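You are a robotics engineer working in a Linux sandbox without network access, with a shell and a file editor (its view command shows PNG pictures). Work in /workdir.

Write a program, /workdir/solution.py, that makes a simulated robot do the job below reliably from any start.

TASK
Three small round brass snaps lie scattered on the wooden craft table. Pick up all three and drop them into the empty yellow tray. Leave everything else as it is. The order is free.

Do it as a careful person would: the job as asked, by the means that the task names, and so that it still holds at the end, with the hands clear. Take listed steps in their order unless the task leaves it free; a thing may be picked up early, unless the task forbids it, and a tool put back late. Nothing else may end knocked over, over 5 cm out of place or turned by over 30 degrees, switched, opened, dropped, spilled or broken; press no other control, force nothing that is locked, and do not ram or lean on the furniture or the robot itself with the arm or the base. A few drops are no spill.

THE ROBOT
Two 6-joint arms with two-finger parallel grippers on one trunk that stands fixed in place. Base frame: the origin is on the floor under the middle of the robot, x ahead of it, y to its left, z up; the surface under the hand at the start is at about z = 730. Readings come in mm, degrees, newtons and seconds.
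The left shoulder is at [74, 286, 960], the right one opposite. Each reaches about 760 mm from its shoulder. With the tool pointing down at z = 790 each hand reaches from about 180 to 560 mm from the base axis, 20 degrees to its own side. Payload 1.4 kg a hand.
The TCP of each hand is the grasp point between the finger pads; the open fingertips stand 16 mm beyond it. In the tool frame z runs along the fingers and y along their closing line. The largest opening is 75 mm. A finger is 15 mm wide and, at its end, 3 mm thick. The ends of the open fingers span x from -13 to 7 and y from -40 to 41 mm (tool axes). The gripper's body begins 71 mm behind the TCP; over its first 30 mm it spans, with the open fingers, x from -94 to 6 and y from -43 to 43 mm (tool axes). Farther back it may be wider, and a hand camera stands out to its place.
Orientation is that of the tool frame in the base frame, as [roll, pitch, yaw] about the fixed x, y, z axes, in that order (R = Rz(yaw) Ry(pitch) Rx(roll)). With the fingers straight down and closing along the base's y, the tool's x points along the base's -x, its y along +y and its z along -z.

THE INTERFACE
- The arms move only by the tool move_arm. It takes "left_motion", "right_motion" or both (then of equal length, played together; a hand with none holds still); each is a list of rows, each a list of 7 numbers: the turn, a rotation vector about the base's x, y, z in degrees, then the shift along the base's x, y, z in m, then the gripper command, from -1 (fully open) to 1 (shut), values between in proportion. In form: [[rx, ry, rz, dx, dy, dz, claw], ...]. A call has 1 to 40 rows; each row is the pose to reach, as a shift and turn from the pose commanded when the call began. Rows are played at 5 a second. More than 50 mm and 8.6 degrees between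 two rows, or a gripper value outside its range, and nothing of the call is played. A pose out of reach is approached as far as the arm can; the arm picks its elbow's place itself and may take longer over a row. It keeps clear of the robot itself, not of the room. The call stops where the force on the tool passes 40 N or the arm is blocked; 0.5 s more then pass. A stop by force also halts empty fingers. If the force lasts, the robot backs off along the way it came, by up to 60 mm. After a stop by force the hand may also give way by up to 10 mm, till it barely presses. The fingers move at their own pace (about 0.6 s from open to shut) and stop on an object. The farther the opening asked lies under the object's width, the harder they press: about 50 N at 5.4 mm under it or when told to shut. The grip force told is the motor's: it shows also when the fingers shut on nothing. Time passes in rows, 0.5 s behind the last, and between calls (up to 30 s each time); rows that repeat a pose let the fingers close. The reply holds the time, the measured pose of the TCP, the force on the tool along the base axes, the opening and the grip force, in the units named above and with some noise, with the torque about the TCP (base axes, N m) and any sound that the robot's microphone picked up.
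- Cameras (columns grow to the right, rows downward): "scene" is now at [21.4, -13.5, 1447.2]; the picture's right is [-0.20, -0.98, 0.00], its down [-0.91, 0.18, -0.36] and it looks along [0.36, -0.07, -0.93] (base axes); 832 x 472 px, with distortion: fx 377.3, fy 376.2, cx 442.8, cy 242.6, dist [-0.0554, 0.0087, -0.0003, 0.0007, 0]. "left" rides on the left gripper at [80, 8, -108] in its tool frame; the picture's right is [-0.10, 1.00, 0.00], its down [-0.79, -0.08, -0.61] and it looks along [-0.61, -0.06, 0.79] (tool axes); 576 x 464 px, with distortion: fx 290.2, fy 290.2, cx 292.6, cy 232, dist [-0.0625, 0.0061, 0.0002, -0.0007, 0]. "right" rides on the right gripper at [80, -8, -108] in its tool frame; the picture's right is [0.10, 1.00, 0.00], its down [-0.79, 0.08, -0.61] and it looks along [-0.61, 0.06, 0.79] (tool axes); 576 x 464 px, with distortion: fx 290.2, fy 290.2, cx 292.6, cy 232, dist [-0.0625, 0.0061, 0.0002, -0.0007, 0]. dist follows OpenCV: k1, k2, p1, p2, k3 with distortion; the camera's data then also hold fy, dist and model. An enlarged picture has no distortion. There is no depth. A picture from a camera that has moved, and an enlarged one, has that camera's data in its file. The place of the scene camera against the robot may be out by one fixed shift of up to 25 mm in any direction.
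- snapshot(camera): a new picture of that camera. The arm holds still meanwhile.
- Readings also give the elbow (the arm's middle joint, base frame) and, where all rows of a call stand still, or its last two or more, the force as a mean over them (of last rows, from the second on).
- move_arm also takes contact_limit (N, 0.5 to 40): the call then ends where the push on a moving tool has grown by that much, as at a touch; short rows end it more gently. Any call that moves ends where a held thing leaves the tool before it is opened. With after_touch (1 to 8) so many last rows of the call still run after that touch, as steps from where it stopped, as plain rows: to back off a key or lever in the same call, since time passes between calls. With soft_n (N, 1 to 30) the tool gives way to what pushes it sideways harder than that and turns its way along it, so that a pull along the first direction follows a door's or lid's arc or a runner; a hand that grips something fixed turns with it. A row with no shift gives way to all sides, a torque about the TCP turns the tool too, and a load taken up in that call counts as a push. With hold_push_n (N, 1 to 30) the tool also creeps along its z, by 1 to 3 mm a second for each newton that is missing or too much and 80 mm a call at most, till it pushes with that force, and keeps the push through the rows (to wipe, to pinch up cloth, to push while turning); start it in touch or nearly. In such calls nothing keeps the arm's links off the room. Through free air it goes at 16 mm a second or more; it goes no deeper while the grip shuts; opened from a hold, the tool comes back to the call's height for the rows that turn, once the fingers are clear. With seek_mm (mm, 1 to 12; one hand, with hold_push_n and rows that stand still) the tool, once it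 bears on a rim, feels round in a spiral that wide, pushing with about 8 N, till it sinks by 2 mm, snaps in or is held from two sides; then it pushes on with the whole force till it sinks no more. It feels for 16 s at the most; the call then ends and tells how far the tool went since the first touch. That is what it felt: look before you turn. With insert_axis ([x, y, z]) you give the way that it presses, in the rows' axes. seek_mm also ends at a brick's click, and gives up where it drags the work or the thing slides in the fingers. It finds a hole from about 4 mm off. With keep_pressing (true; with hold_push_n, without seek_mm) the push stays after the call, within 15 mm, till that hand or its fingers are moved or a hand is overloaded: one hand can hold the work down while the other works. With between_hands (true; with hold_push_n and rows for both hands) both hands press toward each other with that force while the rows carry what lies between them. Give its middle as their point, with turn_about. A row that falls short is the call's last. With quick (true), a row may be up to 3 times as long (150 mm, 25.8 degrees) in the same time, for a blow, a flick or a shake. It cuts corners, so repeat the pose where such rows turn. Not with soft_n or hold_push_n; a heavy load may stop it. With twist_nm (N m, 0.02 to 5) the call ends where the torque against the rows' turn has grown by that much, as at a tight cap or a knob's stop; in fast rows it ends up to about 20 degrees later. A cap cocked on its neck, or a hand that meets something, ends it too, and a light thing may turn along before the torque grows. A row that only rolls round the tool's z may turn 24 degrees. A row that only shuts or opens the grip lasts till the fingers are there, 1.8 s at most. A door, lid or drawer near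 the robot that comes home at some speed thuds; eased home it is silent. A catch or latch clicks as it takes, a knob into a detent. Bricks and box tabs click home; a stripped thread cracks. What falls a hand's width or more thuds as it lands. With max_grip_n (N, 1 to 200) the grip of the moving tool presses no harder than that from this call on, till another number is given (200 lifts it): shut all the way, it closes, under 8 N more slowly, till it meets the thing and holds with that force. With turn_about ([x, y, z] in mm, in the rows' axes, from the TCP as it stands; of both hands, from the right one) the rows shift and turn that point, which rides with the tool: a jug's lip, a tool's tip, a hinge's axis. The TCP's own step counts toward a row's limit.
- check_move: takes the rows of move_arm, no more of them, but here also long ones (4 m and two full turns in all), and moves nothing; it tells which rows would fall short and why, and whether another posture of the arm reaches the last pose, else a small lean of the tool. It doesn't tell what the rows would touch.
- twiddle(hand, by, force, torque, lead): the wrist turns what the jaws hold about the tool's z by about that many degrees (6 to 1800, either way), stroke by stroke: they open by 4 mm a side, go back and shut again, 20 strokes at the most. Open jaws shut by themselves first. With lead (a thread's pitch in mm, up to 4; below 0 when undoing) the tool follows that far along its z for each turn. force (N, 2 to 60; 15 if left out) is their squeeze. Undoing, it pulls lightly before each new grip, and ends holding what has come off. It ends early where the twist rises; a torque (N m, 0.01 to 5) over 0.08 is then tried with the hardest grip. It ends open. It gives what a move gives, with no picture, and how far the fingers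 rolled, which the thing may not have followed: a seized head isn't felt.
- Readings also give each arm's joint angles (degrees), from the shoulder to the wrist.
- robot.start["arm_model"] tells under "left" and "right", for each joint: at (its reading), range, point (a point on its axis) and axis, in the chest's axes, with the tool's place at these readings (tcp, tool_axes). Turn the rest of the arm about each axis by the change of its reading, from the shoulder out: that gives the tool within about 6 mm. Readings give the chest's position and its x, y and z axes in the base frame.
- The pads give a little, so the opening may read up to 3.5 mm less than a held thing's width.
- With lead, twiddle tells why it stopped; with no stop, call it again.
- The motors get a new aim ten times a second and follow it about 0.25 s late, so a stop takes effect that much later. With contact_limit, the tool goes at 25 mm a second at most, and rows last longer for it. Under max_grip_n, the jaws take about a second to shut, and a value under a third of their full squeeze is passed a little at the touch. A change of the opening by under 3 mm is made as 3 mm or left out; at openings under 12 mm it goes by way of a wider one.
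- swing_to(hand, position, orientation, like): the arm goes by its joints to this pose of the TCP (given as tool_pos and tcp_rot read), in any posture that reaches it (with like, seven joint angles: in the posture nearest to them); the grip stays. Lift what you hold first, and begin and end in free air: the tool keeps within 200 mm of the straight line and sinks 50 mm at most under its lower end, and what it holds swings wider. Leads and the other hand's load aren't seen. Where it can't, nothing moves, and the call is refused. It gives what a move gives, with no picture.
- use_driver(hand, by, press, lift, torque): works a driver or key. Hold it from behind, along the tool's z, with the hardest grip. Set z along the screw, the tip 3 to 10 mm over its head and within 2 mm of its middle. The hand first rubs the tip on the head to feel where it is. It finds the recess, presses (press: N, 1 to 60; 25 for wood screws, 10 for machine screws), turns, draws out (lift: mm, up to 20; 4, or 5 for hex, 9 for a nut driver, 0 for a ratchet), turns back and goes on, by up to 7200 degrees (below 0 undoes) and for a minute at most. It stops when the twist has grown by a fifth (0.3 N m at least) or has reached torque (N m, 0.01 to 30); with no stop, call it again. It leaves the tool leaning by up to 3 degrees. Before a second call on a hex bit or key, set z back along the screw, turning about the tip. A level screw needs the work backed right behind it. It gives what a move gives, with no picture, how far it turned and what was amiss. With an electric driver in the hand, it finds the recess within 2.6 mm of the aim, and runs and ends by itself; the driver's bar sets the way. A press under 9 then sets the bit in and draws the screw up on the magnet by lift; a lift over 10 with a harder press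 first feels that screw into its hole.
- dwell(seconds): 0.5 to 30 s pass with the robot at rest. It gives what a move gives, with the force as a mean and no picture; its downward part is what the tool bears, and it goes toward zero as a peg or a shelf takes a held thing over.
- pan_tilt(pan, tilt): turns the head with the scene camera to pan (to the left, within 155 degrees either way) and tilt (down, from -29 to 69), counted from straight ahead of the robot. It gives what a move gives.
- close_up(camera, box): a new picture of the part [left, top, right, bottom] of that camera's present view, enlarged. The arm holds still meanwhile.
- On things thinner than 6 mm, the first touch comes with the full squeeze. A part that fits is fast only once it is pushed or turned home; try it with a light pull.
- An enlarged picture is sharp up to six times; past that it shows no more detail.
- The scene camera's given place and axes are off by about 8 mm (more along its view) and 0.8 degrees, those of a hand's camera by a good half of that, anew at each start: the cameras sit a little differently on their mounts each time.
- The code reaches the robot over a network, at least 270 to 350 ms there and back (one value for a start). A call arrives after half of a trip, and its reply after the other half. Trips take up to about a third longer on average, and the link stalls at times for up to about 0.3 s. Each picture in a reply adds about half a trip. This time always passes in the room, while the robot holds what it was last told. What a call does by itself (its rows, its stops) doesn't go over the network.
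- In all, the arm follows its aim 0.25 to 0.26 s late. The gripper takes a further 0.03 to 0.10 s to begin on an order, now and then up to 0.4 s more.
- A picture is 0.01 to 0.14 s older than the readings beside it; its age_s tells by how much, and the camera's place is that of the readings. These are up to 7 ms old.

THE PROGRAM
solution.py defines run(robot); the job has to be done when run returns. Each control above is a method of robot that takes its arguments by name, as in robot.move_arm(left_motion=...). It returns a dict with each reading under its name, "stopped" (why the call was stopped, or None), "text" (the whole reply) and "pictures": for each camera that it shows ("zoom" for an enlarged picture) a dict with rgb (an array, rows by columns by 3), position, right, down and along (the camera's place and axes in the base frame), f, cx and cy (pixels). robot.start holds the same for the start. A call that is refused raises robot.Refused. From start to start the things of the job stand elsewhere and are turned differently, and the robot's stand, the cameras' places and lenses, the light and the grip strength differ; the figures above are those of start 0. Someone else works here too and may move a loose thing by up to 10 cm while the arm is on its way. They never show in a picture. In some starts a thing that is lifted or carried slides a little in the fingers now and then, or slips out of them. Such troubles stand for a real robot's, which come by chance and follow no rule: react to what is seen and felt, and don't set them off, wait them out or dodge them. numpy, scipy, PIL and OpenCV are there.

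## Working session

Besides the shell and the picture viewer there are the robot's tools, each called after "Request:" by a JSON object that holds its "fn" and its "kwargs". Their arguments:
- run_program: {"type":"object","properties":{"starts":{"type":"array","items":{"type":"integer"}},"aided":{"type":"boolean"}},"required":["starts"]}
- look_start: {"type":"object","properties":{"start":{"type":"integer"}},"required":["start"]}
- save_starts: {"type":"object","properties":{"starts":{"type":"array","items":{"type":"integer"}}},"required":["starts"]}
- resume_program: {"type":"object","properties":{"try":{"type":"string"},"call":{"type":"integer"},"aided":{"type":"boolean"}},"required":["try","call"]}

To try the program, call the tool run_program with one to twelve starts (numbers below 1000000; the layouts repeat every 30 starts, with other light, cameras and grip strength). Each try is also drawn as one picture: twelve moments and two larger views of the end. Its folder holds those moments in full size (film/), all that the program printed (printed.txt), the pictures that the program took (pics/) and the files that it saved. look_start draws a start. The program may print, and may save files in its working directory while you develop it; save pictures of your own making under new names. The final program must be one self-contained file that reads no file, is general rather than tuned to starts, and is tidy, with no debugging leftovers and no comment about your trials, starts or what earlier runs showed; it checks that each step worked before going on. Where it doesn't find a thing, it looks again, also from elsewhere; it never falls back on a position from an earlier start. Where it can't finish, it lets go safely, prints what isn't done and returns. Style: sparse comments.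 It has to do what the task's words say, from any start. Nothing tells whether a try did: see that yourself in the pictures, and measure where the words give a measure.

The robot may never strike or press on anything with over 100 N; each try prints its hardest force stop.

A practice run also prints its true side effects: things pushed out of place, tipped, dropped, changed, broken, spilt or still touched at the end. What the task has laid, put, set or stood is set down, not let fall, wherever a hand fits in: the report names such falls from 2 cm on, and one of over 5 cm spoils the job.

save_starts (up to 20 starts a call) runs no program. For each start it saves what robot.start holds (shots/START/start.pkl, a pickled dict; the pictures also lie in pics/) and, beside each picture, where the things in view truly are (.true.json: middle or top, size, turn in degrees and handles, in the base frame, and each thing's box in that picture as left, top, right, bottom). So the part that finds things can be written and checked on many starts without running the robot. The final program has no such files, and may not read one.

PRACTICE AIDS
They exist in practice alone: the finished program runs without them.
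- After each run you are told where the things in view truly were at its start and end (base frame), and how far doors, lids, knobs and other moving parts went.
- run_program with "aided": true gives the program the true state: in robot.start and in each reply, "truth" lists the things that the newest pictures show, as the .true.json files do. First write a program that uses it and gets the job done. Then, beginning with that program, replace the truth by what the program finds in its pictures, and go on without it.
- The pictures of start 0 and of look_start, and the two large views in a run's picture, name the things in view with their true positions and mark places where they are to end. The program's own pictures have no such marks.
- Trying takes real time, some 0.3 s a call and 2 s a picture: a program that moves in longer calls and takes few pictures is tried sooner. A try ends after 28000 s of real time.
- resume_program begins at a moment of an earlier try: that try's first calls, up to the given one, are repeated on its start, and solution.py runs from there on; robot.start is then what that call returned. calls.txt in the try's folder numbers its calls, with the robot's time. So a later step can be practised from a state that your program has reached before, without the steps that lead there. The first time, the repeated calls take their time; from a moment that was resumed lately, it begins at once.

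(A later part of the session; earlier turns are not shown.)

```bash
cd /workdir && ls && wc -l src.py && cat src.py | sed -n 1,420p
```

```text
build.py
dump.py
err.py
exp1.py
exp2.py
exp3.py
exp4.py
exp5.py
exp5b.py
exp6.py
exp7.py
exp8.py
feat.py
final_v4.py
hv.pkl
kin.py
lag.py
ls.py
mont.py
pics
res.py
runs
seq.sh
sheet.py
shots
sights.pkl
sol_v1.py
solution.py
src.py
src_slide.py
src_v1.py
src_v2.py
src_v3.py
src_v4.py
start0
t1.py
t10.py
t11.py
t12.py
t13.py
t14.py
t15.py
t16.py
t17.py
t18.py
t19.py
t2.py
t20.py
t21.py
t22.py
t3.py
t4.py
t5.py
t6.py
t7.py
t8.py
t9.py
trays.pkl
vis.py
902 src.py
"""Pick the three brass snaps off the table and put them into the yellow tray."""
from collections import namedtuple
from contextlib import suppress

import cv2
import numpy as np
from scipy.ndimage import gaussian_filter1d, map_coordinates
from scipy.optimize import least_squares
from scipy.spatial.transform import Rotation

# Lengths are in mm, angles in degrees and forces in N.
SNAP_COUNT, SNAP_R, SNAP_H = 3, 11.8, 4.0
TRAY_SIZE, TRAY_H, TRAY_FLOOR, TRAY_CORNER = np.array([140.0, 109.0]), 25.0, 4.0, 8.5
TABLE_Z, TABLE_AREA = 730.0, ((200, -620), (780, 620))

TIP_X, TIP_Z, TIP_OUT = 6.0, 16.0, 1.7
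FULL_OPENING, PICK_OPENING, RELEASE_OPENING = 75.0, 38.0, 32.0
SOFT_GRIP, FIRM_GRIP, TABLE_PUSH = 7.0, 25.0, 1.5
HOVER, CARRY, RELEASE, SIGHT_HEIGHTS = 95.0, 42.0, 5.0, (65.0, 40.0, 20.0)
TILTS = (10, 15, 20, 25, 30, 35, 40, 45)
JOINT_LAGS = np.array([[-0.12, -0.75, -0.5, -0.2, -0.15, -0.12], [0.12, 0.55, 0.2, 0.35, 0.18, 0.25]])
JOINT_STIFFNESS = np.array([1400.0, 1400.0, 1400.0, 175.0, 175.0, 175.0])
LEAST_ELBOW = 40.0
WHOLE_RIM, PART_RIM = 0.75, 0.35
HEAD_POSES = ((0, 58), (30, 55), (-30, 55), (0, 42))
# Places high over the table: ahead of a shoulder, outward from it, and the hand's twist outward.
PARKING = (260, 190)
LOOKOUTS = ((260, 190), (260, 0), (260, -190), (430, 0, -70))
CALIBRATION_PLACES = ((310, 60), (310, 130), (270, 100), (340, 0), (350, 100), (260, 190))
ROUNDS = 20
UP = np.array([0.0, 0.0, 1.0])
#D TRACE = {}

Tray = namedtuple("Tray", "xy angle z")
Survey = namedtuple("Survey", "snaps tray inside plan")
Grasp = namedtuple("Grasp", "hand xy heading tilt")
NOTHING_SEEN = Survey([], None, [], None)


class Setback(Exception):
    """A step did not work out; the table has to be looked at anew."""


class NotFlat(Setback):
    """There is brass under the hand, but no level rim."""


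def length(v):
    return np.linalg.norm(v, axis=-1)


def planar_turn(angle):
    c, s = np.cos(np.radians(angle)), np.sin(np.radians(angle))
    return np.array([[c, -s], [s, c]])


def lean(angles):
    """A small turn about the base's x and y."""
    return Rotation.from_rotvec([*angles, 0], degrees=True).as_matrix()


def tool_rotation(heading, tilt):
    """Fingers down, leaning toward the heading by the tilt, with a level closing line."""
    return Rotation.from_euler("ZY", [heading, -tilt], degrees=True).as_matrix() @ np.diag([-1.0, 1.0, -1.0])


def pinch_point(tilt):
    """The point at table level (tool axes) over which the fingertips cover most of a snap's wall."""
    ahead = np.interp(tilt, [10, 20, 45], [6.5, 4.5, 0.8])
    t = np.radians(tilt)
    return np.array([TIP_X - ahead * np.cos(t), 0.0, TIP_Z + ahead * np.sin(t)])


# ---------------------------------------------------------------- seeing

class View:
    """A picture with its camera; `blind` marks what the gripper hides."""

    def __init__(self, pic):
        self.rgb = np.asarray(pic["rgb"], np.float32)
        self.blind = np.zeros(self.rgb.shape[:2], np.uint8)
        self.origin = np.array(pic["position"], float)
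        self.axes = np.array([pic["right"], pic["down"], pic["along"]], float)
        self.focal = np.array([pic["f"], pic.get("fy", pic["f"])], float)
        self.centre = np.array([pic["cx"], pic["cy"]], float)
        self.radial = np.array(pic.get("dist", [0, 0]), float)[:2]
        self.size = np.array(self.rgb.shape[1::-1])

    def _stretch(self, xy):
        r2 = np.minimum((xy ** 2).sum(-1, keepdims=True), 3.0)
        return 1 + self.radial[0] * r2 + self.radial[1] * r2 ** 2

    def project(self, points):
        c = (np.asarray(points, float) - self.origin) @ self.axes.T
        xy = c[..., :2] / np.maximum(c[..., 2:], 1e-3)
        return xy * self._stretch(xy) * self.focal + self.centre

    def rays(self, pixels):
        seen = xy = (np.asarray(pixels, float) - self.centre) / self.focal
        for _ in range(6):
            xy = seen / self._stretch(xy)
        return xy @ self.axes[:2] + self.axes[2]

    def box(self, points, margin):
        uv = self.project(points).reshape(-1, 2)
        low = np.clip(uv.min(0) - margin, 0, self.size - 40)
        high = np.clip(uv.max(0) + margin, low + 39, self.size)
        return [int(v) for v in (*low, *high)]

    def turn_about(self, point, turn):
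        self.origin = point + turn @ (self.origin - point)
        self.axes = self.axes @ turn.T


def level_hits(origin, rays, z):
    return origin[:2] + rays[..., :2] * ((z - origin[2]) / rays[..., 2:])


def sample(image, pixels, order=1):
    return map_coordinates(image, [pixels[..., 1], pixels[..., 0]], order=order, mode="nearest")


def yellowness(rgb):
    """High on brass and yellow, and the same on lit and on shaded wood."""
    log = np.log(rgb + 8.0)
    return 2 * log[..., 1] - log[..., 0] - log[..., 2]


def wood_colour(rgb):
    px = rgb.reshape(-1, 3)[::5] + 8.0
    rg, gb = np.log(px[:, 0] / px[:, 1]), np.log(px[:, 1] / px[:, 2])
    like = (rg > 0.03) & (rg < 0.55) & (gb > 0.12) & (gb - rg < 0.45) & (px[:, 0] > 60)
    return np.median(px[like], axis=0) - 8.0 if like.sum() > 50 else np.array([170.0, 135.0, 90.0])


def wood_and_gold(rgb):
    """Where a picture shows wood, and how much more golden than wood it is elsewhere."""
    wood = wood_colour(rgb)
    yellow = yellowness(rgb) - yellowness(wood)
    shade = np.log((rgb + 8.0) / (wood + 8.0))
    warmth = shade[..., 0] - shade[..., 2]
    is_wood = (abs(yellow) < 0.16) & (warmth > -0.25) & (warmth < 0.6) & (shade[..., 0] > -1.3)
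    return is_wood, yellow * ((yellow > 0.16) & (rgb[..., 0] > 0.9 * rgb[..., 1]))


def disc(radius):
    n = int(np.ceil(radius))
    return (np.hypot(*np.mgrid[-n:n + 1, -n:n + 1]) <= radius).astype(np.uint8)


def ring(inner, outer):
    whole, hole = disc(outer), disc(inner)
    return whole - np.pad(hole, (len(whole) - len(hole)) // 2)


def morph(mask, operation, radius):
    return cv2.morphologyEx(mask.astype(np.uint8), operation, disc(radius)) > 0


def distance_from(mask):
    return cv2.distanceTransform((~mask).astype(np.uint8), cv2.DIST_L2, cv2.DIST_MASK_PRECISE)


def local_mean(image, kernel):
    weights = (kernel / kernel.sum()).astype(np.float32)
    return cv2.filter2D(image.astype(np.float32), -1, weights, borderType=cv2.BORDER_CONSTANT)


def tray_offset(tray, xy):
    """How far a point lies outside the tray's rim; negative inside."""
    beyond = abs((xy - tray.xy) @ planar_turn(tray.angle)) - TRAY_SIZE / 2 + TRAY_CORNER
    return length(np.maximum(beyond, 0)) + np.minimum(beyond.max(-1), 0) - TRAY_CORNER


def outline_offset(tray, origin, rays):
    """How far rays pass outside the tray; negative where they meet it."""
    levels = tray.z + np.linspace(3, TRAY_H - 1, 6)
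    return np.min([tray_offset(tray, level_hits(origin, rays, z)) for z in levels], axis=0)


class Plan:
    """A picture redrawn from above on a level plane; rows run along x and columns along y."""

    def __init__(self, view, low, high, z, cell, tray=None):
        self.low, self.cell, self.tray = np.array(low, float), cell, tray
        x, y = np.meshgrid(np.arange(low[0], high[0], cell), np.arange(low[1], high[1], cell), indexing="ij")
        points = np.dstack([x, y, np.full(x.shape, z)])
        self.xy = points[..., :2]
        uv = view.project(points).clip(-9, 9999).astype(np.float32)
        self.rgb = cv2.remap(cv2.GaussianBlur(view.rgb, (0, 0), 0.7), uv, None, cv2.INTER_LINEAR)
        self.behind_tray = np.zeros(x.shape, bool)
        if tray:
            blur = 1.5 + 3 * length(np.r_[tray.xy, z] - view.origin) / view.focal[0]
            self.behind_tray = outline_offset(tray, view.origin, points - view.origin) < blur
        self.seen = (cv2.remap(1 - view.blind, uv, None, cv2.INTER_NEAREST) > 0) & ~self.behind_tray
        self.wood, self.gold = (layer * self.seen for layer in wood_and_gold(self.rgb))

    def at(self, image, xy):
        return sample(image, (xy - self.low)[..., ::-1] / self.cell)

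    def peaks(self, score, least):
        """The score's peaks, best first and at least most of a snap's width apart."""
        found = []
        cells = np.argwhere((score > least) & (score == cv2.dilate(score, disc(8 / self.cell))))
        for i, j in sorted(cells, key=lambda ij: -score[ij[0], ij[1]]):
            if all(length(self.xy[i, j] - xy) > 17 for xy in found):
                found.append(self.xy[i, j])
        return found

    def snap_spots(self, least):
        """Brass spots of a snap's size that lie on wood, also partly behind the tray; wide yellow is left out."""
        core, around = disc(10 / self.cell), ring(16 / self.cell, 22 / self.cell)
        wide = morph(morph(self.gold > 0, cv2.MORPH_CLOSE, 2 / self.cell), cv2.MORPH_OPEN, 19 / self.cell)
        strength = np.clip(self.gold / 0.5, 0, 1) * ~morph(wide, cv2.MORPH_DILATE, 3 / self.cell)
        in_sight = np.maximum(1 - local_mean(self.behind_tray, core), 0.4)
        score = local_mean(strength, core) / in_sight - 1.3 * local_mean(strength, around)
        on_wood = local_mean(self.wood, around) / np.maximum(local_mean(self.seen, around), 0.5)
        return self.peaks(score * (on_wood > 0.4), least)


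def plan_around(view, xy, half, z, cell, tray=None):
    return Plan(view, xy[:2] - half, xy[:2] + half, z, cell, tray)


def fit_snap(view, guess):
    """A snap's top face as a level circle: its middle, the lean that the view needs, and the rim's agreement."""
    soft, wood = cv2.GaussianBlur(view.rgb, (0, 0), 1.0), wood_colour(view.rgb)
    tint = soft / wood @ [-0.5, 1.0, -0.5]
    yellow = np.clip(yellowness(soft) - yellowness(wood), 0, 0.5)
    angle = np.linspace(0, 2 * np.pi, 96, endpoint=False)
    spokes = np.c_[np.cos(angle), np.sin(angle), 0 * angle]
    toward = (view.origin - guess)[:2] / length((view.origin - guess)[:2])
    # The snap's wall shows on the side toward the camera, so that side counts only once the fit is close.
    clean = spokes[:, :2] @ toward < 0.7

    def rim_rays(p, span):
        radii = SNAP_R + np.arange(-span - 2, span + 2, 0.1)
        uv = view.project(p[:3] + radii[:, None] * spokes[:, None] @ lean(p[3:]))
        total = np.cumsum(sample(yellow, uv), axis=1)
        inside = (total[:, 20:-20] - total[:, 10:-30]) / 10
        step = inside - 1.5 * (total[:, 39:-1] - total[:, 20:-20]) / 19
        use = clean & (step.max(1) > 0.08)
        near = abs(np.arange(len(radii)) - (step.argmax(1) + 20)[:, None]) <= 4
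        slope = -gaussian_filter1d(sample(tint, uv), 1.5, axis=1, order=1)
        if span < 1:
            wall = gaussian_filter1d(sample(soft[..., 0], uv), 1.5, axis=1, order=1)
            slope[~clean], near[~clean] = abs(wall[~clean]), abs(radii - SNAP_R) < span
            use |= ~clean & (inside.max(1) > 0.15)
        return view.rays(uv[np.arange(len(uv)), np.where(near, slope, -np.inf).argmax(1)][use])

    def errors(p, rays, expected, weight):
        turn = lean(p[3:])
        rim = length(level_hits(turn @ (view.origin - p[:3]), rays @ turn.T, 0)) - SNAP_R
        return np.r_[rim, weight * (p[3:] - expected)]

    best, best_score = (np.array(guess, float), np.zeros(2), 0.0), 0.0
    bounds = np.r_[guess - 30, -20, -20], np.r_[guess + 30, 20, 20]
    for pitch in (0, -3, 3, -6, 6):
        p = np.r_[guess, planar_turn(90) @ toward * pitch]
        for span, weight in ((5.0, 30), (2.5, 30), (0.7, 0.1), (0.7, 0.1)):
            rays = rim_rays(p, span)
            if len(rays) < 24:
                break
            fit = least_squares(errors, p, args=(rays, p[3:], weight), bounds=bounds, loss="cauchy", f_scale=0.25,
                                ftol=1e-4)
            p, rim = fit.x, fit.fun[:-2]
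        else:
            score = np.exp(-(rim / 0.35) ** 2).sum() - 0.05 * length(p[3:]) ** 2
            if score > best_score:
                best, best_score = (p[:3], p[3:], (abs(rim) < 0.5).sum() / len(spokes)), score
    return best


def find_camera_shift(view, tcp, rot, opening):
    """How far a hand's camera sits from its told place (tool axes), from where it sees the fingertips."""
    soft, wood = cv2.GaussianBlur(view.rgb, (0, 0), 1.0), wood_colour(view.rgb)
    dark = (soft[..., 0] < 0.62 * wood[0]) & (yellowness(soft) < yellowness(wood) + 0.25)
    labels = cv2.connectedComponents(morph(dark, cv2.MORPH_OPEN, 2).astype(np.uint8))[1]
    origin = (view.origin - tcp) @ rot
    tips = []
    for side in (-1, 1):
        shank = np.array([[0, side * (opening / 2 + out), -14] for out in range(-2, 16)])
        under = sample(labels, view.project(tcp + shank @ rot.T), order=0)
        if not under.any():
            return None
        rays = view.rays(np.argwhere(labels == np.bincount(under[under > 0]).argmax())[:, ::-1]) @ rot
        flat = level_hits(origin, rays, TIP_Z)
        end = flat[flat[:, 0] > flat[:, 0].max() - 2.0]
        if not 1.5 < np.ptp(end[:, 1]) < 5.5:
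            return None
        tips.append([end[:, 0].max(), end[:, 1].mean(), TIP_Z])
    gap = np.diff(tips, axis=0)[0]
    if abs(gap[0]) > 1.5 or gap[1] <= opening / 2:
        return None
    shift = [TIP_X, 0, TIP_Z] - (opening + 2 * TIP_OUT) / gap[1] * (np.mean(tips, axis=0) - origin) - origin
    return shift if length(shift) < 22 else None


def fit_tray(view, guess):
    """The box whose outline is the outer border of the yellow in the picture."""
    soft = cv2.GaussianBlur(view.rgb, (0, 0), 0.7)
    labels = cv2.connectedComponents(morph(wood_and_gold(soft)[1] > 0.4, cv2.MORPH_OPEN, 2).astype(np.uint8))[1]
    spread = np.mgrid[-35:36:10, -35:36:10].reshape(2, -1).T + guess.xy
    under = sample(labels, view.project(np.c_[spread, np.full(len(spread), guess.z + TRAY_H)]), order=0)
    yellow = np.isin(labels, under[under > 0])
    # Only what a large ball can touch from outside counts, and nothing beside the grey fingers.
    outer = distance_from(distance_from(np.pad(yellow, 100)) > 90)[100:-100, 100:-100] < 93
    grey = (soft[..., 0] < 1.25 * soft[..., 2]) & (soft[..., 0] < wood_colour(soft)[0])
    border = yellow & ~morph(yellow, cv2.MORPH_ERODE, 1) & outer & (distance_from(grey) > 5) & (view.blind == 0)
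    rays = view.rays(np.argwhere(border)[:, ::-1])
    rays = rays[rays[:, 2] < -0.1]
    if len(rays) < 40:
        return None
    rays = rays[::len(rays) // 200 + 1]

    def errors(p):
        return np.r_[outline_offset(Tray(p[:2], *p[2:]), view.origin, rays), 0.3 * (p[3] - guess.z)]

    start, play = np.r_[guess.xy, guess.angle, guess.z], np.array([70, 70, 360, 14])
    fits = [least_squares(errors, start + [0, 0, turn, 0], bounds=(start - play, start + play), loss="cauchy",
                          f_scale=2.0, max_nfev=40) for turn in (0, 45, 90, 135)]
    best = min(fits, key=lambda fit: fit.cost * (0.7 if fit is fits[0] else 1))
    #D print('      tray fit', best.x, round(np.mean(abs(best.fun) < 3), 2), [round(f.cost) for f in fits])
    return Tray(best.x[:2], best.x[2] % 180, best.x[3]) if np.mean(abs(best.fun) < 6) > 0.7 else None


def find_tray(view, low, high, table_z):
    """The yellow rectangle of the tray's size, of which a part may be hidden."""
    plan = Plan(view, low, high, table_z + TRAY_H - 5, 2.5)
    yellow = plan.gold > 0.3
    evidence = yellow.astype(np.float32) - plan.wood
    grid = np.dstack(np.mgrid[-42:43, -42:43]) * plan.cell
    best, tray = -np.inf, None
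    for angle in range(0, 180, 10):
        offset = tray_offset(Tray(np.zeros(2), angle, table_z), grid)
        kernel = 2.0 * (offset < 0) - (offset < 12)
        score = cv2.filter2D(evidence, -1, kernel.astype(np.float32), borderType=cv2.BORDER_CONSTANT)
        if score.max() > best:
            best, tray = score.max(), Tray(plan.xy.reshape(-1, 2)[score.argmax()], angle, table_z)
    within = tray_offset(tray, plan.xy) < 0
    if yellow[within].sum() * plan.cell ** 2 < 0.35 * TRAY_SIZE.prod() or plan.wood[within].mean() > 0.2:
        return None
    return tray


def find_tray_again(view, known, table_z):
    rough = find_tray(view, known.xy - 240, known.xy + 240, table_z)
    return rough and fit_tray(view, rough._replace(angle=known.angle))


def snaps_in_tray(view, tray):
    """Where snaps lie in the tray, from its middle. Their colour is too like its own, so their round edges count."""
    plan = plan_around(view, tray.xy, 90, tray.z + TRAY_FLOOR + SNAP_H, 1.0)
    log = np.log(cv2.GaussianBlur(plan.rgb, (0, 0), 0.7) + 8)
    layers = np.dstack([log[..., 0], 3 * log[..., 1] - 2 * log[..., 0]])
    slopes = np.stack(np.gradient(layers - cv2.GaussianBlur(layers, (0, 0), 2.5), axis=(0, 1)), axis=-1)
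    votes = []
    for spoke in (planar_turn(angle)[0] for angle in range(0, 360, 15)):
        energy = np.dstack([((slopes @ spoke) ** 2).sum(-1), (slopes ** 2).sum((-1, -2)) + 0.015 ** 2])
        along = sum(np.roll(energy, -np.rint(r * spoke).astype(int), axis=(0, 1)) for r in range(8, 14))
        votes.append((along[..., 0] / along[..., 1]) ** 3)
    score = np.sort(votes, axis=0)[:len(votes) // 2].mean(0) * (tray_offset(tray, plan.xy) < 3 - SNAP_R)
    #D print('   in tray', [round(float(plan.at(score, p[None])[0]), 2) for p in plan.peaks(score, 0.15)])
    return [xy - tray.xy for xy in plan.peaks(score, 0.26)]


# ---------------------------------------------------------------- moving

class Chain:
    """An arm's kinematics."""

    def __init__(self, model, chest):
        self.real = [i for i, axis in enumerate(model["axis"]) if np.any(axis)]
        self.home, self.limits = np.array(model["at"])[self.real], np.array(model["range"])[self.real]
        self.points, self.axes = np.array(model["point"])[self.real] + chest, np.array(model["axis"])[self.real]
        self.axes = self.axes / length(self.axes)[:, None]
        self.tcp = np.array(model["tcp"]) + chest
        self.rot = Rotation.from_matrix(np.array(model["tool_axes"]).T).as_matrix()
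        self.easy = self.limits + [10, -10]
        self.easy[2, 0] = LEAST_ELBOW

    def forward(self, joints):
        """The tool's place and rotation, and each joint's place and axis."""
        rot, shift, points, axes = np.eye(3), np.zeros(3), [], []
        turns = Rotation.from_rotvec(self.axes * (joints - self.home)[:, None], degrees=True).as_matrix()
        for point, axis, turn in zip(self.points, self.axes, turns):
            points.append(rot @ point + shift)
            axes.append(rot @ axis)
            shift, rot = shift + rot @ (point - turn @ point), rot @ turn
        return rot @ self.tcp + shift, rot @ self.rot, np.array(points), np.array(axes)

    def solve(self, tcp, rot, joints, limits):
        """The joint angles for a pose, or None."""
        for _ in range(25):
            at, facing, points, axes = self.forward(joints)
            error = np.r_[tcp - at, 200 * Rotation.from_matrix(rot @ facing.T).as_rotvec()]
            if length(error) < 0.03:
                return joints
            jacobian = np.r_[np.cross(axes, at - points).T, 200 * axes.T]
            step = np.degrees(jacobian.T @ np.linalg.solve(jacobian @ jacobian.T + 25 * np.eye(6), error))
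            joints = np.clip(joints + step * 25 / max(25, abs(step).max()), *limits.T)
        return None

    def reaches(self, tcp, rot):
        return self.solve(tcp, rot, self.home, self.easy) is not None


def line(start, end, step):
    """Poses along the straight line between two poses, without the first."""
    shift, turn = end[0] - start[0], Rotation.from_matrix(end[1] @ start[1].T).as_rotvec()
    count = int(np.clip(np.ceil(max(length(shift) / step, np.degrees(length(turn)) / 6)), 1, 32))
    return [(start[0] + shift * share, Rotation.from_rotvec(turn * share).as_matrix() @ start[1])
            for share in np.arange(1, count + 1) / count]


class Hand:
    """One arm with its gripper and camera. `readings` is shared and holds the newest reply."""

    def __init__(self, robot, side, readings):
        self.robot, self.side, self.readings = robot, side, readings
```

```bash
cd /workdir && sed -n 420,902p src.py
```

```text
        self.robot, self.side, self.readings = robot, side, readings
        self.chain = Chain(robot.start["arm_model"][side], np.array(robot.start["chest position"]))
        self.shoulder = self.chain.points[0, :2]
        self.aim, self.aim_opening = (self.pos, self.rot), self.opening
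        self.mount = View(robot.start["pictures"][side])
        self.mount.origin = (self.mount.origin - self.pos) @ self.rot
        self.mount.axes = self.mount.axes @ self.rot
        self.camera_shift = np.zeros(3)
        self.arm_slant = np.zeros(2)
        self.table_z = TABLE_Z
        self.calibrated = self.has_picked = self.parked = self.adrift = False

    @property
    def pos(self):
        return np.array(self.readings[self.side + "_tool_pos"], float)

    @property
    def rot(self):
        return Rotation.from_euler("xyz", self.readings[self.side + "_tcp_rot"], degrees=True).as_matrix()

    @property
    def opening(self):
        return self.readings[self.side + "_opening"]

    def holds_snap(self):
        return 15 < self.opening < 2 * SNAP_R + 3 and self.readings[self.side + "_finger_force"] > SOFT_GRIP

    def bearing(self, place):
        d = place[:2] - self.shoulder
        return np.degrees(np.arctan2(d[1], d[0]))

    def slant(self, place):
        """The lean of the tool that the readings miss; it swings round with the arm."""
        return lean(planar_turn(self.bearing(place)) @ self.arm_slant)

    def correct_slant(self, turn):
        """A snap that lies upside down or askew misleads, so a slant that has served for a pick changes little."""
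        limit = 0.5 if self.has_picked else 6.0
        change = np.clip(turn @ planar_turn(self.bearing(self.pos)), -limit, limit)
        self.arm_slant = np.clip(self.arm_slant + change, -9, 9)

    def point(self, local):
        return self.pos + self.slant(self.pos) @ self.rot @ local

    def reaches(self, xy, heading, tilt, margin=10.0):
        if length(xy - self.shoulder) + margin > 500 + 4.5 * tilt:
            return False
        rot = tool_rotation(heading, tilt)
        tcp = np.r_[xy + margin * planar_turn(self.bearing(xy))[:, 0], TABLE_Z] - rot @ pinch_point(tilt)
        return all(self.chain.reaches(tcp + height * UP, self.slant(xy).T @ rot) for height in (0, HOVER))

    def tilt_for(self, xy, wanted):
        """The tilt nearest to the wanted one with which the hand gets to this place, or None."""
        order = sorted(TILTS, key=lambda tilt: abs(tilt - wanted))
        return next((tilt for tilt in order if self.reaches(xy, self.bearing(xy), tilt)), None)

    def joints_at(self, pos, rot):
        now = np.array(self.readings[self.side + "_joint angles"])[self.chain.real]
        joints = self.chain.solve(pos, rot, now, self.chain.limits + [-3, 3])
        if joints is None:
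            raise Setback(f"the {self.side} arm cannot take the pose")
        return joints

    def play(self, poses, opening=None, **options):
        if opening is not None:
            self.aim_opening = opening
        claw = float(np.clip(1 - 2 * self.aim_opening / FULL_OPENING, -1, 1))
        rows = [[*Rotation.from_matrix(rot @ self.aim[1].T).as_rotvec(degrees=True).tolist(),
                 *((pos - self.aim[0]) / 1000).tolist(), claw] for pos, rot in poses]
        self.parked = False
        self.readings.update(self.robot.move_arm(**{self.side + "_motion": rows}, **options))
        self.aim = poses[-1]
        if self.readings["stopped"]:
            self.aim, self.adrift = (self.pos, self.rot), True
            raise Setback(f"the {self.side} arm was stopped: {self.readings['stopped']}")

    def travel(self, pos, rot):
        self.play(line(self.aim, (pos, rot), 40) + [(pos, rot)], PICK_OPENING)

    def steer(self, pos, rot, step, push=0.0):
        """Go straight to a pose, each joint aimed past its goal by what its friction keeps back."""
        start, goal = self.joints_at(self.pos, self.rot), self.joints_at(pos, rot)
        lead = np.where(goal > start, JOINT_LAGS[1], JOINT_LAGS[0]) * (abs(goal - start) > 0.06)
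        first, last = self.chain.forward(start + lead), self.chain.forward(goal + lead)
        # The soft joints are wound up for a purely downward push, so that the fingertips do not skid.
        windup = np.cross(last[3], last[0] - last[2]) @ (-push * UP) / JOINT_STIFFNESS
        pushing = self.chain.forward(goal + lead + windup)
        self.play(line(self.aim, first, 40) + line(first, last, step) + line(last, pushing, 5))

    def bring(self, local, target, rot, step, push=0.0):
        """Steer a point of the tool to a target, with the tool truly turned by rot."""
        self.steer(target - rot @ local, self.slant(target).T @ rot, step, push)

    def grip(self, opening, force=FIRM_GRIP):
        self.play([self.aim] * 3, opening, max_grip_n=force)

    def rise(self, height):
        """Go straight up till the fingertips are this far above the table."""
        for _ in range(3):
            missing = self.table_z + height - self.point([TIP_X, 0, TIP_Z])[2]
            if missing < 4:
                return
            self.steer(self.pos + missing * UP, self.rot, 12)

    def stand_by(self, ahead, aside, twist=0):
        outward = np.sign(self.shoulder[1])
        xy = self.shoulder + [ahead, aside * outward]
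        self.travel(np.r_[xy, TABLE_Z + 205], tool_rotation(self.bearing(xy) + twist * outward, 0))

    def let_go(self):
        """Lower a held snap till it touches down, and open."""
        if self.holds_snap():
            height = max(self.point([TIP_X, 0, TIP_Z])[2] - self.table_z, 0)
            with suppress(Setback):
                self.play(line(self.aim, (self.aim[0] - height * UP, self.aim[1]), 5), contact_limit=10)
        if self.aim_opening < RELEASE_OPENING:
            self.grip(RELEASE_OPENING)

    def park(self):
        if self.parked:
            return
        self.let_go()
        self.rise(HOVER - 25)
        self.stand_by(*PARKING)
        if self.adrift:
            # After a stop the commanded pose is known only roughly; a swing sets it anew.
            angles = Rotation.from_matrix(self.aim[1]).as_euler("xyz", degrees=True).tolist()
            self.readings.update(self.robot.swing_to(hand=self.side, position=self.aim[0].tolist(), orientation=angles,
                                                     like=list(self.readings[self.side + "_joint angles"])))
        self.parked, self.adrift = True, False

    def close_up(self, points):
        """A close-up of the fingertips and of some points (tool axes)."""
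        box = self.mount.box([[-6, 26, 5], [-6, -26, 5], *points], 20)
        return View(self.robot.close_up(camera=self.side, box=box)["pictures"]["zoom"])

    def calibrate(self):
        """Find where the camera sits, from the fingertips seen against bare wood."""
        shifts = []
        for place in CALIBRATION_PLACES:
            if self.calibrated:
                return
            self.stand_by(*place)
            shift = find_camera_shift(self.close_up([[18, 0, 16]]), self.pos, self.rot, self.opening)
            #D print('   shift', self.side, shift)
            if shift is not None:
                shifts.append(shift)
                self.camera_shift = np.median(shifts, axis=0)
                self.calibrated = sum(length(np.array(shifts) - self.camera_shift) < 0.8) > 1

    def corrected(self, view):
        view.origin = view.origin + self.rot @ self.camera_shift
        view.turn_about(self.pos, self.slant(self.pos))
        return view

    def look(self):
        view = self.corrected(View(self.robot.snapshot(camera=self.side)["pictures"][self.side]))
        half = [[9, self.opening / 2 + 6, 18], [9, self.opening / 2 + 22, -35], [9, 46, -62], [-110, 46, -62]]
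        outline = view.project([self.point(np.multiply(p, [1, side, 1])) for side in (1, -1) for p in half[::side]])
        cv2.fillPoly(view.blind, [outline[[3, 2, 1, 0, 7, 6, 5, 4]].clip(-5000, 5000).astype(np.int32)], 1)
        return view

    def look_closely(self, target):
        spot = (target - self.pos) @ self.slant(self.pos) @ self.rot
        return self.corrected(self.close_up([spot + d for d in ([22, 0, 0], [0, 22, 0], [0, -22, 0])]))


# ---------------------------------------------------------------- choosing a grasp

def room_map(plan, snaps):
    """The distance to the nearest thing that stands on the wood, snaps and small stains aside."""
    other = plan.seen & ~plan.wood
    for xy in snaps:
        other &= length(plan.xy - xy) > SNAP_R + 7
    other = morph(other, cv2.MORPH_OPEN, 3 / plan.cell)
    _, labels, stats, _ = cv2.connectedComponentsWithStats(other.astype(np.uint8))
    large = (stats[:, cv2.CC_STAT_AREA] * plan.cell ** 2 > 700)[labels] & other
    room = np.minimum(distance_from(large) - distance_from(~large), 200) * plan.cell
    return np.minimum(room, tray_offset(plan.tray, plan.xy)) if plan.tray else room


def footprint(tilt, height):
    """The parts of the fingers and of the camera that come lower than a height, from the snap (heading 0)."""
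    fingers = [[x, side * (PICK_OPENING / 2 + out), TIP_Z - back]
               for back in (0, 3, 8, 15, 22, 30, 40, 50) for x in np.linspace(TIP_X, -6.5 - 0.93 * back, 5)
               for out in (0, 3 + 0.3 * back) for side in (-1, 1)]
    camera = [[97, y, -95] for y in (-30, 0, 30)]
    points = (np.array(fingers + camera) - pinch_point(tilt)) @ tool_rotation(0, tilt).T
    return points[points[:, 2] < height, :2]


def sight_line(tilt):
    """The places over which the camera's view of the snap passes below the height of the tray's rim."""
    reach = (TRAY_H - SNAP_H) * np.tan(np.radians(25 + tilt))
    return np.array([[-SNAP_R - d, 0.0] for d in np.linspace(0, reach, 5)])


def choose_grasp(hands, plan, snaps, extra_cost):
    """The snap, hand and pose that leave the fingers most room and strain the arm least, or None."""
    room, options = room_map(plan, snaps), []
    for tilt in TILTS:
        shapes = footprint(tilt, TRAY_H + 12), footprint(tilt, SNAP_H + 1), sight_line(tilt)
        for hand, xy, twist in ((h, xy, t) for h in hands for xy in snaps for t in range(-100, 101, 10)):
            grasp = Grasp(hand, xy, hand.bearing(xy) + twist, tilt)
            low, lowest, sight = (xy + shape @ planar_turn(grasp.heading).T for shape in shapes)
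            gaps = [plan.at(room, low).min() - 4, max(plan.at(room, sight).min(), -8) + 8]
            gaps += [length(lowest - other).min() - SNAP_R for other in snaps if other is not xy]
            cost = sum(0.15 * max(10 - gap, 0) ** 2 for gap in gaps) + 0.1 * tilt + 0.04 * abs(twist)
            options.append((cost + extra_cost(grasp), grasp))
    options.sort(key=lambda option: option[0])
    return next((g for cost, g in options if cost < np.inf and g.hand.reaches(g.xy, g.heading, g.tilt)), None)


def failures_near(xy, failures):
    return [grasp for grasp in failures if length(grasp.xy - xy) < 40]


def failure_cost(grasp, failures):
    return sum(3 + 4 * (g.hand is grasp.hand and abs(g.heading - grasp.heading) < 15)
               for g in failures_near(grasp.xy, failures))


def first_choice(hands, survey, wanted, failures):
    detour = {hand: 40 * (hand.tilt_for(survey.tray.xy, TILTS[-1]) is None) for hand in hands}

    def effort(g):
        if not any(g.xy is xy for xy in wanted):
            return np.inf
        return failure_cost(g, failures) + detour[g.hand] + 0.01 * length(g.xy - g.hand.shoulder)

    return choose_grasp(hands, survey.plan, survey.snaps, effort)


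# ---------------------------------------------------------------- picking

def hover(grasp, survey, failures):
    """Go above the snap and settle the grasp from the hand's own picture, since things may have moved."""
    hand, rot = grasp.hand, tool_rotation(grasp.heading, grasp.tilt)
    hand.travel(np.r_[grasp.xy, hand.table_z + HOVER] - rot @ pinch_point(grasp.tilt), hand.slant(grasp.xy).T @ rot)
    view = hand.look()
    tray = find_tray_again(view, survey.tray, hand.table_z) if tray_offset(survey.tray, grasp.xy) < 50 else None
    plan = plan_around(view, grasp.xy, 170, (tray.z if tray else hand.table_z) + SNAP_H, 1.0, tray)

    def change(g):
        shift = length(g.xy - grasp.xy)
        turn = 0.03 * abs(g.heading - grasp.heading)
        return failure_cost(g, failures) + 0.1 * shift + turn if shift < 70 else np.inf

    settled = choose_grasp([hand], plan, plan.snap_spots(0.3), change)
    if settled is None:
        raise Setback("the snap is not where it was seen")
    return settled


def approach(grasp):
    """Come down in stages, measuring the snap against the fingertips; gives its foot and the line of sight."""
    hand, rot, pinch = grasp.hand, tool_rotation(grasp.heading, grasp.tilt), pinch_point(grasp.tilt)
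    top, stage = np.r_[grasp.xy, hand.table_z + SNAP_H], 0
    for _ in range(len(SIGHT_HEIGHTS) + 2):
        hand.bring(pinch, top + (SIGHT_HEIGHTS[stage] - SNAP_H) * UP, rot, 12)
        view, leeway = hand.look_closely(top), 14 if stage else 30
        spots = plan_around(view, top, 60, top[2], 0.75).snap_spots(0.2)
        spots = [np.r_[xy, top[2]] for xy in spots if length(xy - top[:2]) < leeway]
        seen, turn, agreement = max((fit_snap(view, guess) for guess in [*spots, top]), key=lambda fit: fit[2])
        #D print('   sight', SIGHT_HEIGHTS[stage], len(spots), seen, round(agreement, 2), 'slant', hand.arm_slant + turn @ planar_turn(hand.bearing(hand.pos)))
        if agreement < WHOLE_RIM:
            # Part of a rim tells the direction to the snap, but not its distance or lean.
            seen, turn = np.r_[level_hits(view.origin, seen - view.origin, top[2]), top[2]], np.zeros(2)
        if agreement < PART_RIM or length(seen - top) > leeway:
            if not spots:
                raise Setback("the snap has gone from under the hand")
            top = spots[0]
            continue
        local = (seen - hand.pos) @ hand.slant(hand.pos)
        hand.correct_slant(0.7 * turn)
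        top = hand.pos + hand.slant(hand.pos) @ local
        hand.table_z = top[2] - SNAP_H
        stage += 1
        if stage == len(SIGHT_HEIGHTS):
            return top - SNAP_H * UP, seen - view.origin
    raise NotFlat("the snap does not seem to lie flat")


def touch_down(grasp, foot, sight):
    """Rest the fingertips lightly on the table on both sides of the snap."""
    hand, rot, pinch = grasp.hand, tool_rotation(grasp.heading, grasp.tilt), pinch_point(grasp.tilt)
    for _ in range(4):
        hand.bring(pinch, foot + 8 * UP, rot, 5)
        hand.bring(pinch, foot, rot, 2, TABLE_PUSH)
        error = hand.point(pinch) - foot
        along, across = error[:2] @ planar_turn(grasp.heading)
        #D print('   touch', np.array([along, across, error[2]]), hand.readings[hand.side + '_contact_force'])
        #D TRACE['foot'] = foot
        if error[2] > 13:
            raise Setback("the fingers met something above the table")
        if abs(error[2]) > 3:
            # The table is nearer or farther than the snap's size suggested.
            foot = foot + sight * error[2] / sight[2]
            hand.table_z = foot[2]
        elif abs(along) < 3 and abs(across) < 4.5:
            return
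        hand.rise(16)
    raise Setback("the fingers do not settle beside the snap")


def pick(grasp):
    hand = grasp.hand
    touch_down(grasp, *approach(grasp))
    hand.grip(0, SOFT_GRIP)
    #D print('   soft', hand.opening, end=' ')
    hand.grip(0)
    #D e = hand.point(pinch_point(grasp.tilt)) - TRACE['foot']; print('shut', hand.opening, hand.readings[hand.side + '_finger_force'], e[:2] @ planar_turn(grasp.heading), round(e[2], 1))
    if not hand.holds_snap():
        raise Setback("the fingers shut without the snap")
    hand.has_picked = True
    hand.rise(CARRY)


def topple(grasp):
    """Brush a finger across a snap that stands on its edge, so that it lies down."""
    hand, rot, pinch = grasp.hand, tool_rotation(grasp.heading, grasp.tilt), pinch_point(grasp.tilt)
    middle = np.r_[grasp.xy, hand.table_z + SNAP_R]
    hand.bring(pinch, middle, rot, 8)
    hand.bring(pinch, middle + 0.75 * PICK_OPENING * rot[:, 1], rot, 4)


# ---------------------------------------------------------------- putting down

def free_slot(survey):
    """A place in the tray (its own axes) that is clear of its walls and of the snaps already there."""
    taken = [offset @ planar_turn(survey.tray.angle) for offset in survey.inside]
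    slots = np.array([[x, y] for x in (-26, 26, -13, 13, 0) for y in (-12, 12, 0)])
    return max(slots, key=lambda slot: min([36] + [length(slot - other) for other in taken]))


def carry(grasp, xy):
    """Take the held snap above a place; gives the tool's rotation there."""
    hand = grasp.hand
    tilt = hand.tilt_for(xy, grasp.tilt)
    if tilt is None:
        raise Setback(f"the place is out of the {hand.side} arm's reach")
    rot = tool_rotation(hand.bearing(xy), tilt)
    hand.bring(pinch_point(grasp.tilt), np.r_[xy, hand.table_z + CARRY], rot, 25)
    if not hand.holds_snap():
        raise Setback("the snap slipped out")
    return rot


def set_down(grasp, floor, rot):
    hand, pinch = grasp.hand, pinch_point(grasp.tilt)
    hand.bring(pinch, floor + RELEASE * UP, rot, 6)
    #D print('   down', hand.point(pinch) - floor, hand.opening)
    if hand.point(pinch)[2] > floor[2] + RELEASE + 9:
        raise Setback("the fingers met something on the way down")
    hand.grip(RELEASE_OPENING)
    hand.rise(HOVER - 25)


def deliver(grasp, survey):
    hand, slot = grasp.hand, free_slot(survey)
    xy = survey.tray.xy - 25 * planar_turn(hand.bearing(survey.tray.xy))[:, 0]
    for leeway in (8, 8, 10, 12, 14):
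        rot = carry(grasp, xy)
        tray = find_tray_again(hand.look(), survey.tray, hand.table_z)
        if tray is None:
            raise Setback("the tray is not under the hand")
        turn = (tray.angle - survey.tray.angle + 90) % 180 - 90
        xy = tray.xy + planar_turn(survey.tray.angle + turn) @ slot
        #D print('   over tray', hand.point(pinch_point(grasp.tilt)), xy, round(hand.table_z, 1), round(tray.z, 1), round(turn))
        if length(xy - hand.point(pinch_point(grasp.tilt))[:2]) < leeway:
            return set_down(grasp, np.r_[xy, (tray.z + hand.table_z) / 2 + TRAY_FLOOR], rot)
    raise Setback("the hand does not settle over the tray")


def set_aside(grasp, survey):
    """Put the held snap on bare wood on the way to the tray, where the other hand may get at it too."""
    hand = grasp.hand
    hand.rise(CARRY)
    for share in (0.9, 0.7, 0.5, 0.3, 0.0):
        xy = grasp.xy + share * (survey.tray.xy - grasp.xy)
        if hand.tilt_for(xy, grasp.tilt) is not None:
            rot = carry(grasp, xy)
            plan = plan_around(hand.look(), xy, 45, hand.table_z, 1.5)
            #D print('   set aside at', xy, share, plan.wood.sum() / plan.seen.sum())
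            if share == 0 or plan.wood.sum() > 0.88 * plan.seen.sum():
                return set_down(grasp, np.r_[xy, hand.table_z], rot)


# ---------------------------------------------------------------- the job

def outlooks(robot, hands):
    """Pictures of the table with their camera's name, first from the head and then from the hands."""
    for hand in hands:
        hand.park()
    for pan, tilt in HEAD_POSES:
        robot.pan_tilt(pan=pan, tilt=tilt)
        yield "scene", View(robot.snapshot(camera="scene")["pictures"]["scene"])
    for hand in hands:
        for place in LOOKOUTS:
            hand.stand_by(*place)
            yield hand.side, hand.look()
        hand.park()


def scene_close_up(robot, view, xy, half):
    corners = [[xy[0] + a * half, xy[1] + b * half, TABLE_Z + 10] for a in (-1, 1) for b in (-1, 1)]
    return View(robot.close_up(camera="scene", box=view.box(corners, 3))["pictures"]["zoom"])


def survey_table(robot, camera, view, earlier):
    """The tray and the snaps in a picture; the earlier sight of the tray stays unless this one shows more in it."""
    tray, inside, z = earlier.tray, earlier.inside, TABLE_Z + SNAP_H / 2
    rough, fitted, snaps = find_tray(view, *TABLE_AREA, TABLE_Z), None, []
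    if rough:
        near = scene_close_up(robot, view, rough.xy, 130) if camera == "scene" else view
        fitted = fit_tray(near, rough)
        z = (fitted or rough).z + SNAP_H / 2
        counted = snaps_in_tray(near, fitted or rough)
        if not tray or len(counted) > len(inside):
            tray, inside = fitted or rough, counted
        snaps = plan_around(near, rough.xy, 145, z, 1.0, fitted).snap_spots(0.5)
    plan = Plan(view, *TABLE_AREA, z, 1.5, fitted)
    snaps += [xy for xy in plan.snap_spots(0.5) if all(length(xy - other) > 17 for other in snaps)]
    return Survey(snaps, tray, inside, plan)


def look_round(robot, hands, failures):
    """Look from one place after another, till there is a snap to fetch or all are seen in the tray."""
    survey = NOTHING_SEEN
    for looks, (camera, view) in enumerate(outlooks(robot, hands)):
        survey = survey_table(robot, camera, view, survey)
        #D print('survey', looks, np.array(survey.snaps).tolist(), len(survey.inside))
        # A place that keeps failing is tried again only after looks from elsewhere.
        wanted = [xy for xy in survey.snaps if len(failures_near(xy, failures)) < 3 + looks]
        grasp = survey.tray and first_choice(hands, survey, wanted, failures)
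        if grasp or len(survey.inside) >= SNAP_COUNT:
            return survey, grasp
    return survey, None


def fetch(hands, survey, grasp, failures):
    """Take one snap to the tray; a grasp that fails is noted, so that the next one differs."""
    seen_at = grasp.xy
    for hand in hands:
        if hand is not grasp.hand:
            hand.park()
    grasp.hand.calibrate()
    #D print('grasp', grasp.hand.side, grasp.xy, round(grasp.heading - grasp.hand.bearing(grasp.xy)), grasp.tilt, end=' ')
    try:
        grasp = hover(grasp, survey, failures)
        #D print('->', grasp.xy, round(grasp.heading - grasp.hand.bearing(grasp.xy)), grasp.tilt)
        pick(grasp)
        deliver(grasp, survey)
    except Setback as trouble:
        print("Trying again:", trouble)
        failures.append(grasp._replace(xy=seen_at))
        if grasp.hand.holds_snap():
            set_aside(grasp, survey)
        elif isinstance(trouble, NotFlat) and tray_offset(survey.tray, grasp.xy) > 55:
            topple(grasp)


def run(robot):
    readings = dict(robot.start)
    hands = [Hand(robot, side, readings) for side in ("left", "right")]
    survey, failures = NOTHING_SEEN, []
    for rounds_left in range(ROUNDS, -1, -1):
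        try:
            survey, grasp = look_round(robot, hands, failures)
            if grasp is None or not rounds_left:
                break
            fetch(hands, survey, grasp, failures)
        except (Setback, robot.Refused) as trouble:
            print("Trying again:", trouble)
    for hand in hands:
        with suppress(Setback, robot.Refused):
            hand.park()
    if not survey.tray:
        print("Not done: the yellow tray was not found.")
    elif len(survey.inside) < SNAP_COUNT:
        print(f"Not done: only {len(survey.inside)} of the {SNAP_COUNT} snaps are seen in the tray.")
    else:
        print("Done: the snaps are in the tray.")
```

```bash
cd /workdir && diff src.py src_v4.py; diff solution.py final_v4.py | head; cat build.py; cat exp5b.py; cat t21.py
```

```text
import sys,re
s=open('src.py').read()
if 'final' in sys.argv:
    s=re.sub(r'(?m)^ *#D .*\n','',s)
else:
    if len(sys.argv)>1: s+=open(sys.argv[1]).read()
    s=re.sub(r'(?m)^( *)#D (.*)$',lambda m:m[1]+m[2].replace('print(','DP('),s)+'''

import pickle, time
np.set_printoptions(precision=1, suppress=True, linewidth=200)
_run = run
def DP(*a, **k):
    with open('dbg.txt', 'a') as f: _print(*a, **k, file=f)
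import builtins; _print = builtins.print
def print(*a): _print(*a); DP(*a)
class _Log:
    def __init__(s, robot): s.r = robot; s.start = robot.start; s.Refused = robot.Refused; s.log = [('start', {}, robot.start)]
    def __getattr__(s, n):
        def f(**k):
            r = getattr(s.r, n)(**k); s.log.append((n, k, r)); return r
        return f
def run(robot):
    L = _Log(robot)
    try: _run(L)
    finally: pickle.dump(L.log, open('log.pkl', 'wb')); pickle.dump(TRACE, open('trace.pkl', 'wb'))
'''
open('solution.py','w').write(s)


_pp = pinch_point
AHEAD = {'v': None}
def pinch_point(tilt):
    if AHEAD['v'] is None: return _pp(tilt)
    t = np.radians(tilt); a = AHEAD['v']
    return np.array([TIP_X - a * np.cos(t), 0.0, TIP_Z + a * np.sin(t)])

def run(robot):
    readings = dict(robot.start)
    hands = [Hand(robot, side, readings) for side in ("left", "right")]
    survey, grasp = look_round(robot, hands, [])
    hand = grasp.hand
    hand.calibrate()
    grasp = hover(grasp, survey, [])
    for tilt in (48, 51, 54, 57, 60):
        for ahead in (0, 0):
            AHEAD['v'] = ahead + (2.5 if tilt == 20 else 0)
            g = grasp._replace(tilt=tilt)
            rot = tool_rotation(g.heading, tilt)
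            try:
                hand.travel(np.r_[g.xy, hand.table_z + 70] - rot @ pinch_point(tilt), hand.slant(g.xy).T @ rot)
                spots = plan_around(hand.look(), g.xy, 50, hand.table_z + SNAP_H, 1.0).snap_spots(0.3)
                g = g._replace(xy=min(spots, key=lambda p: length(p - g.xy)))
                foot, sight = approach(g)
                grasp = g._replace(xy=foot[:2])
                touch_down(g, foot, sight)
                hand.grip(0, SOFT_GRIP); soft = hand.opening
                hand.grip(0); firm = hand.opening
                e = (hand.point(pinch_point(tilt)) - foot)[:2] @ planar_turn(g.heading)
                hand.rise(30); up = hand.opening
                DP('RESULT', tilt, AHEAD['v'], 'true ahead', round(AHEAD['v'] - e[0], 1), soft, firm, up)
                hand.bring(pinch_point(tilt), foot + 3 * UP, rot, 6)
                hand.grip(PICK_OPENING); hand.rise(40)
            except (Setback, ValueError) as t:
                DP('RESULT', tilt, ahead, 'trouble', t); hand.grip(PICK_OPENING); hand.rise(40)
import json,pickle,numpy as np,types
from multiprocessing import Pool
import solution as S
def job(n):
    rng=np.random.default_rng(n)
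    st=pickle.load(open(f'shots/{n}/start.pkl','rb'))
    T=json.load(open(f'shots/{n}/pics/000_scene.true.json'))['things']
    snaps=[np.array(t['centre'][:2]) for t in T if t['name']=='brass snap']
    t=[t for t in T if t['name']=='badge tray'][0]
    tray=S.Tray(np.array(t['centre'][:2]),t['yaw'],730.)
    rob=types.SimpleNamespace(start=st); hands=[S.Hand(rob,s,dict(st)) for s in ('left','right')]
    out=[]
    for xy0 in snaps:
      for k in range(24):
        xy=xy0+rng.uniform(50,100)*S.planar_turn(rng.uniform(0,360))[0]
        gap=S.tray_offset(tray,xy)-S.SNAP_R
        if gap<1: continue
        if gap>35 and xy[0]<600: out.append((gap,99,0,*xy)); continue
        P=object.__new__(S.Plan); P.low=xy-150; P.cell=1.5; P.tray=tray
        P.xy=np.dstack(np.meshgrid(np.arange(200)*1.5+P.low[0],np.arange(200)*1.5+P.low[1],indexing='ij'))
        P.seen=P.wood=np.ones((200,200),bool)
        g=S.choose_grasp(hands,P,[xy],lambda g:0)
        if g is None: out.append((gap,-99,0,*xy)); continue
        low=xy+S.footprint(g.tilt,S.TRAY_H)@S.planar_turn(g.heading).T
        out.append((gap,S.tray_offset(tray,low).min(),g.tilt,*xy))
    return out
if __name__=='__main__':
    R=np.array(sum(Pool(8).map(job,range(30)),[]))
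    np.set_printoptions(precision=0,suppress=True)
    print(len(R),'gap<10',(R[:,0]<10).mean(),'unreachable',(R[:,1]==-99).mean(),'collide',((R[:,1]<0)&(R[:,1]>-99)).mean(),'tight',((R[:,1]<3)&(R[:,1]>=0)).mean(),'tilt>=35',(R[:,2]>=35).mean())
    print(R[R[:,1]<1][:40])
```

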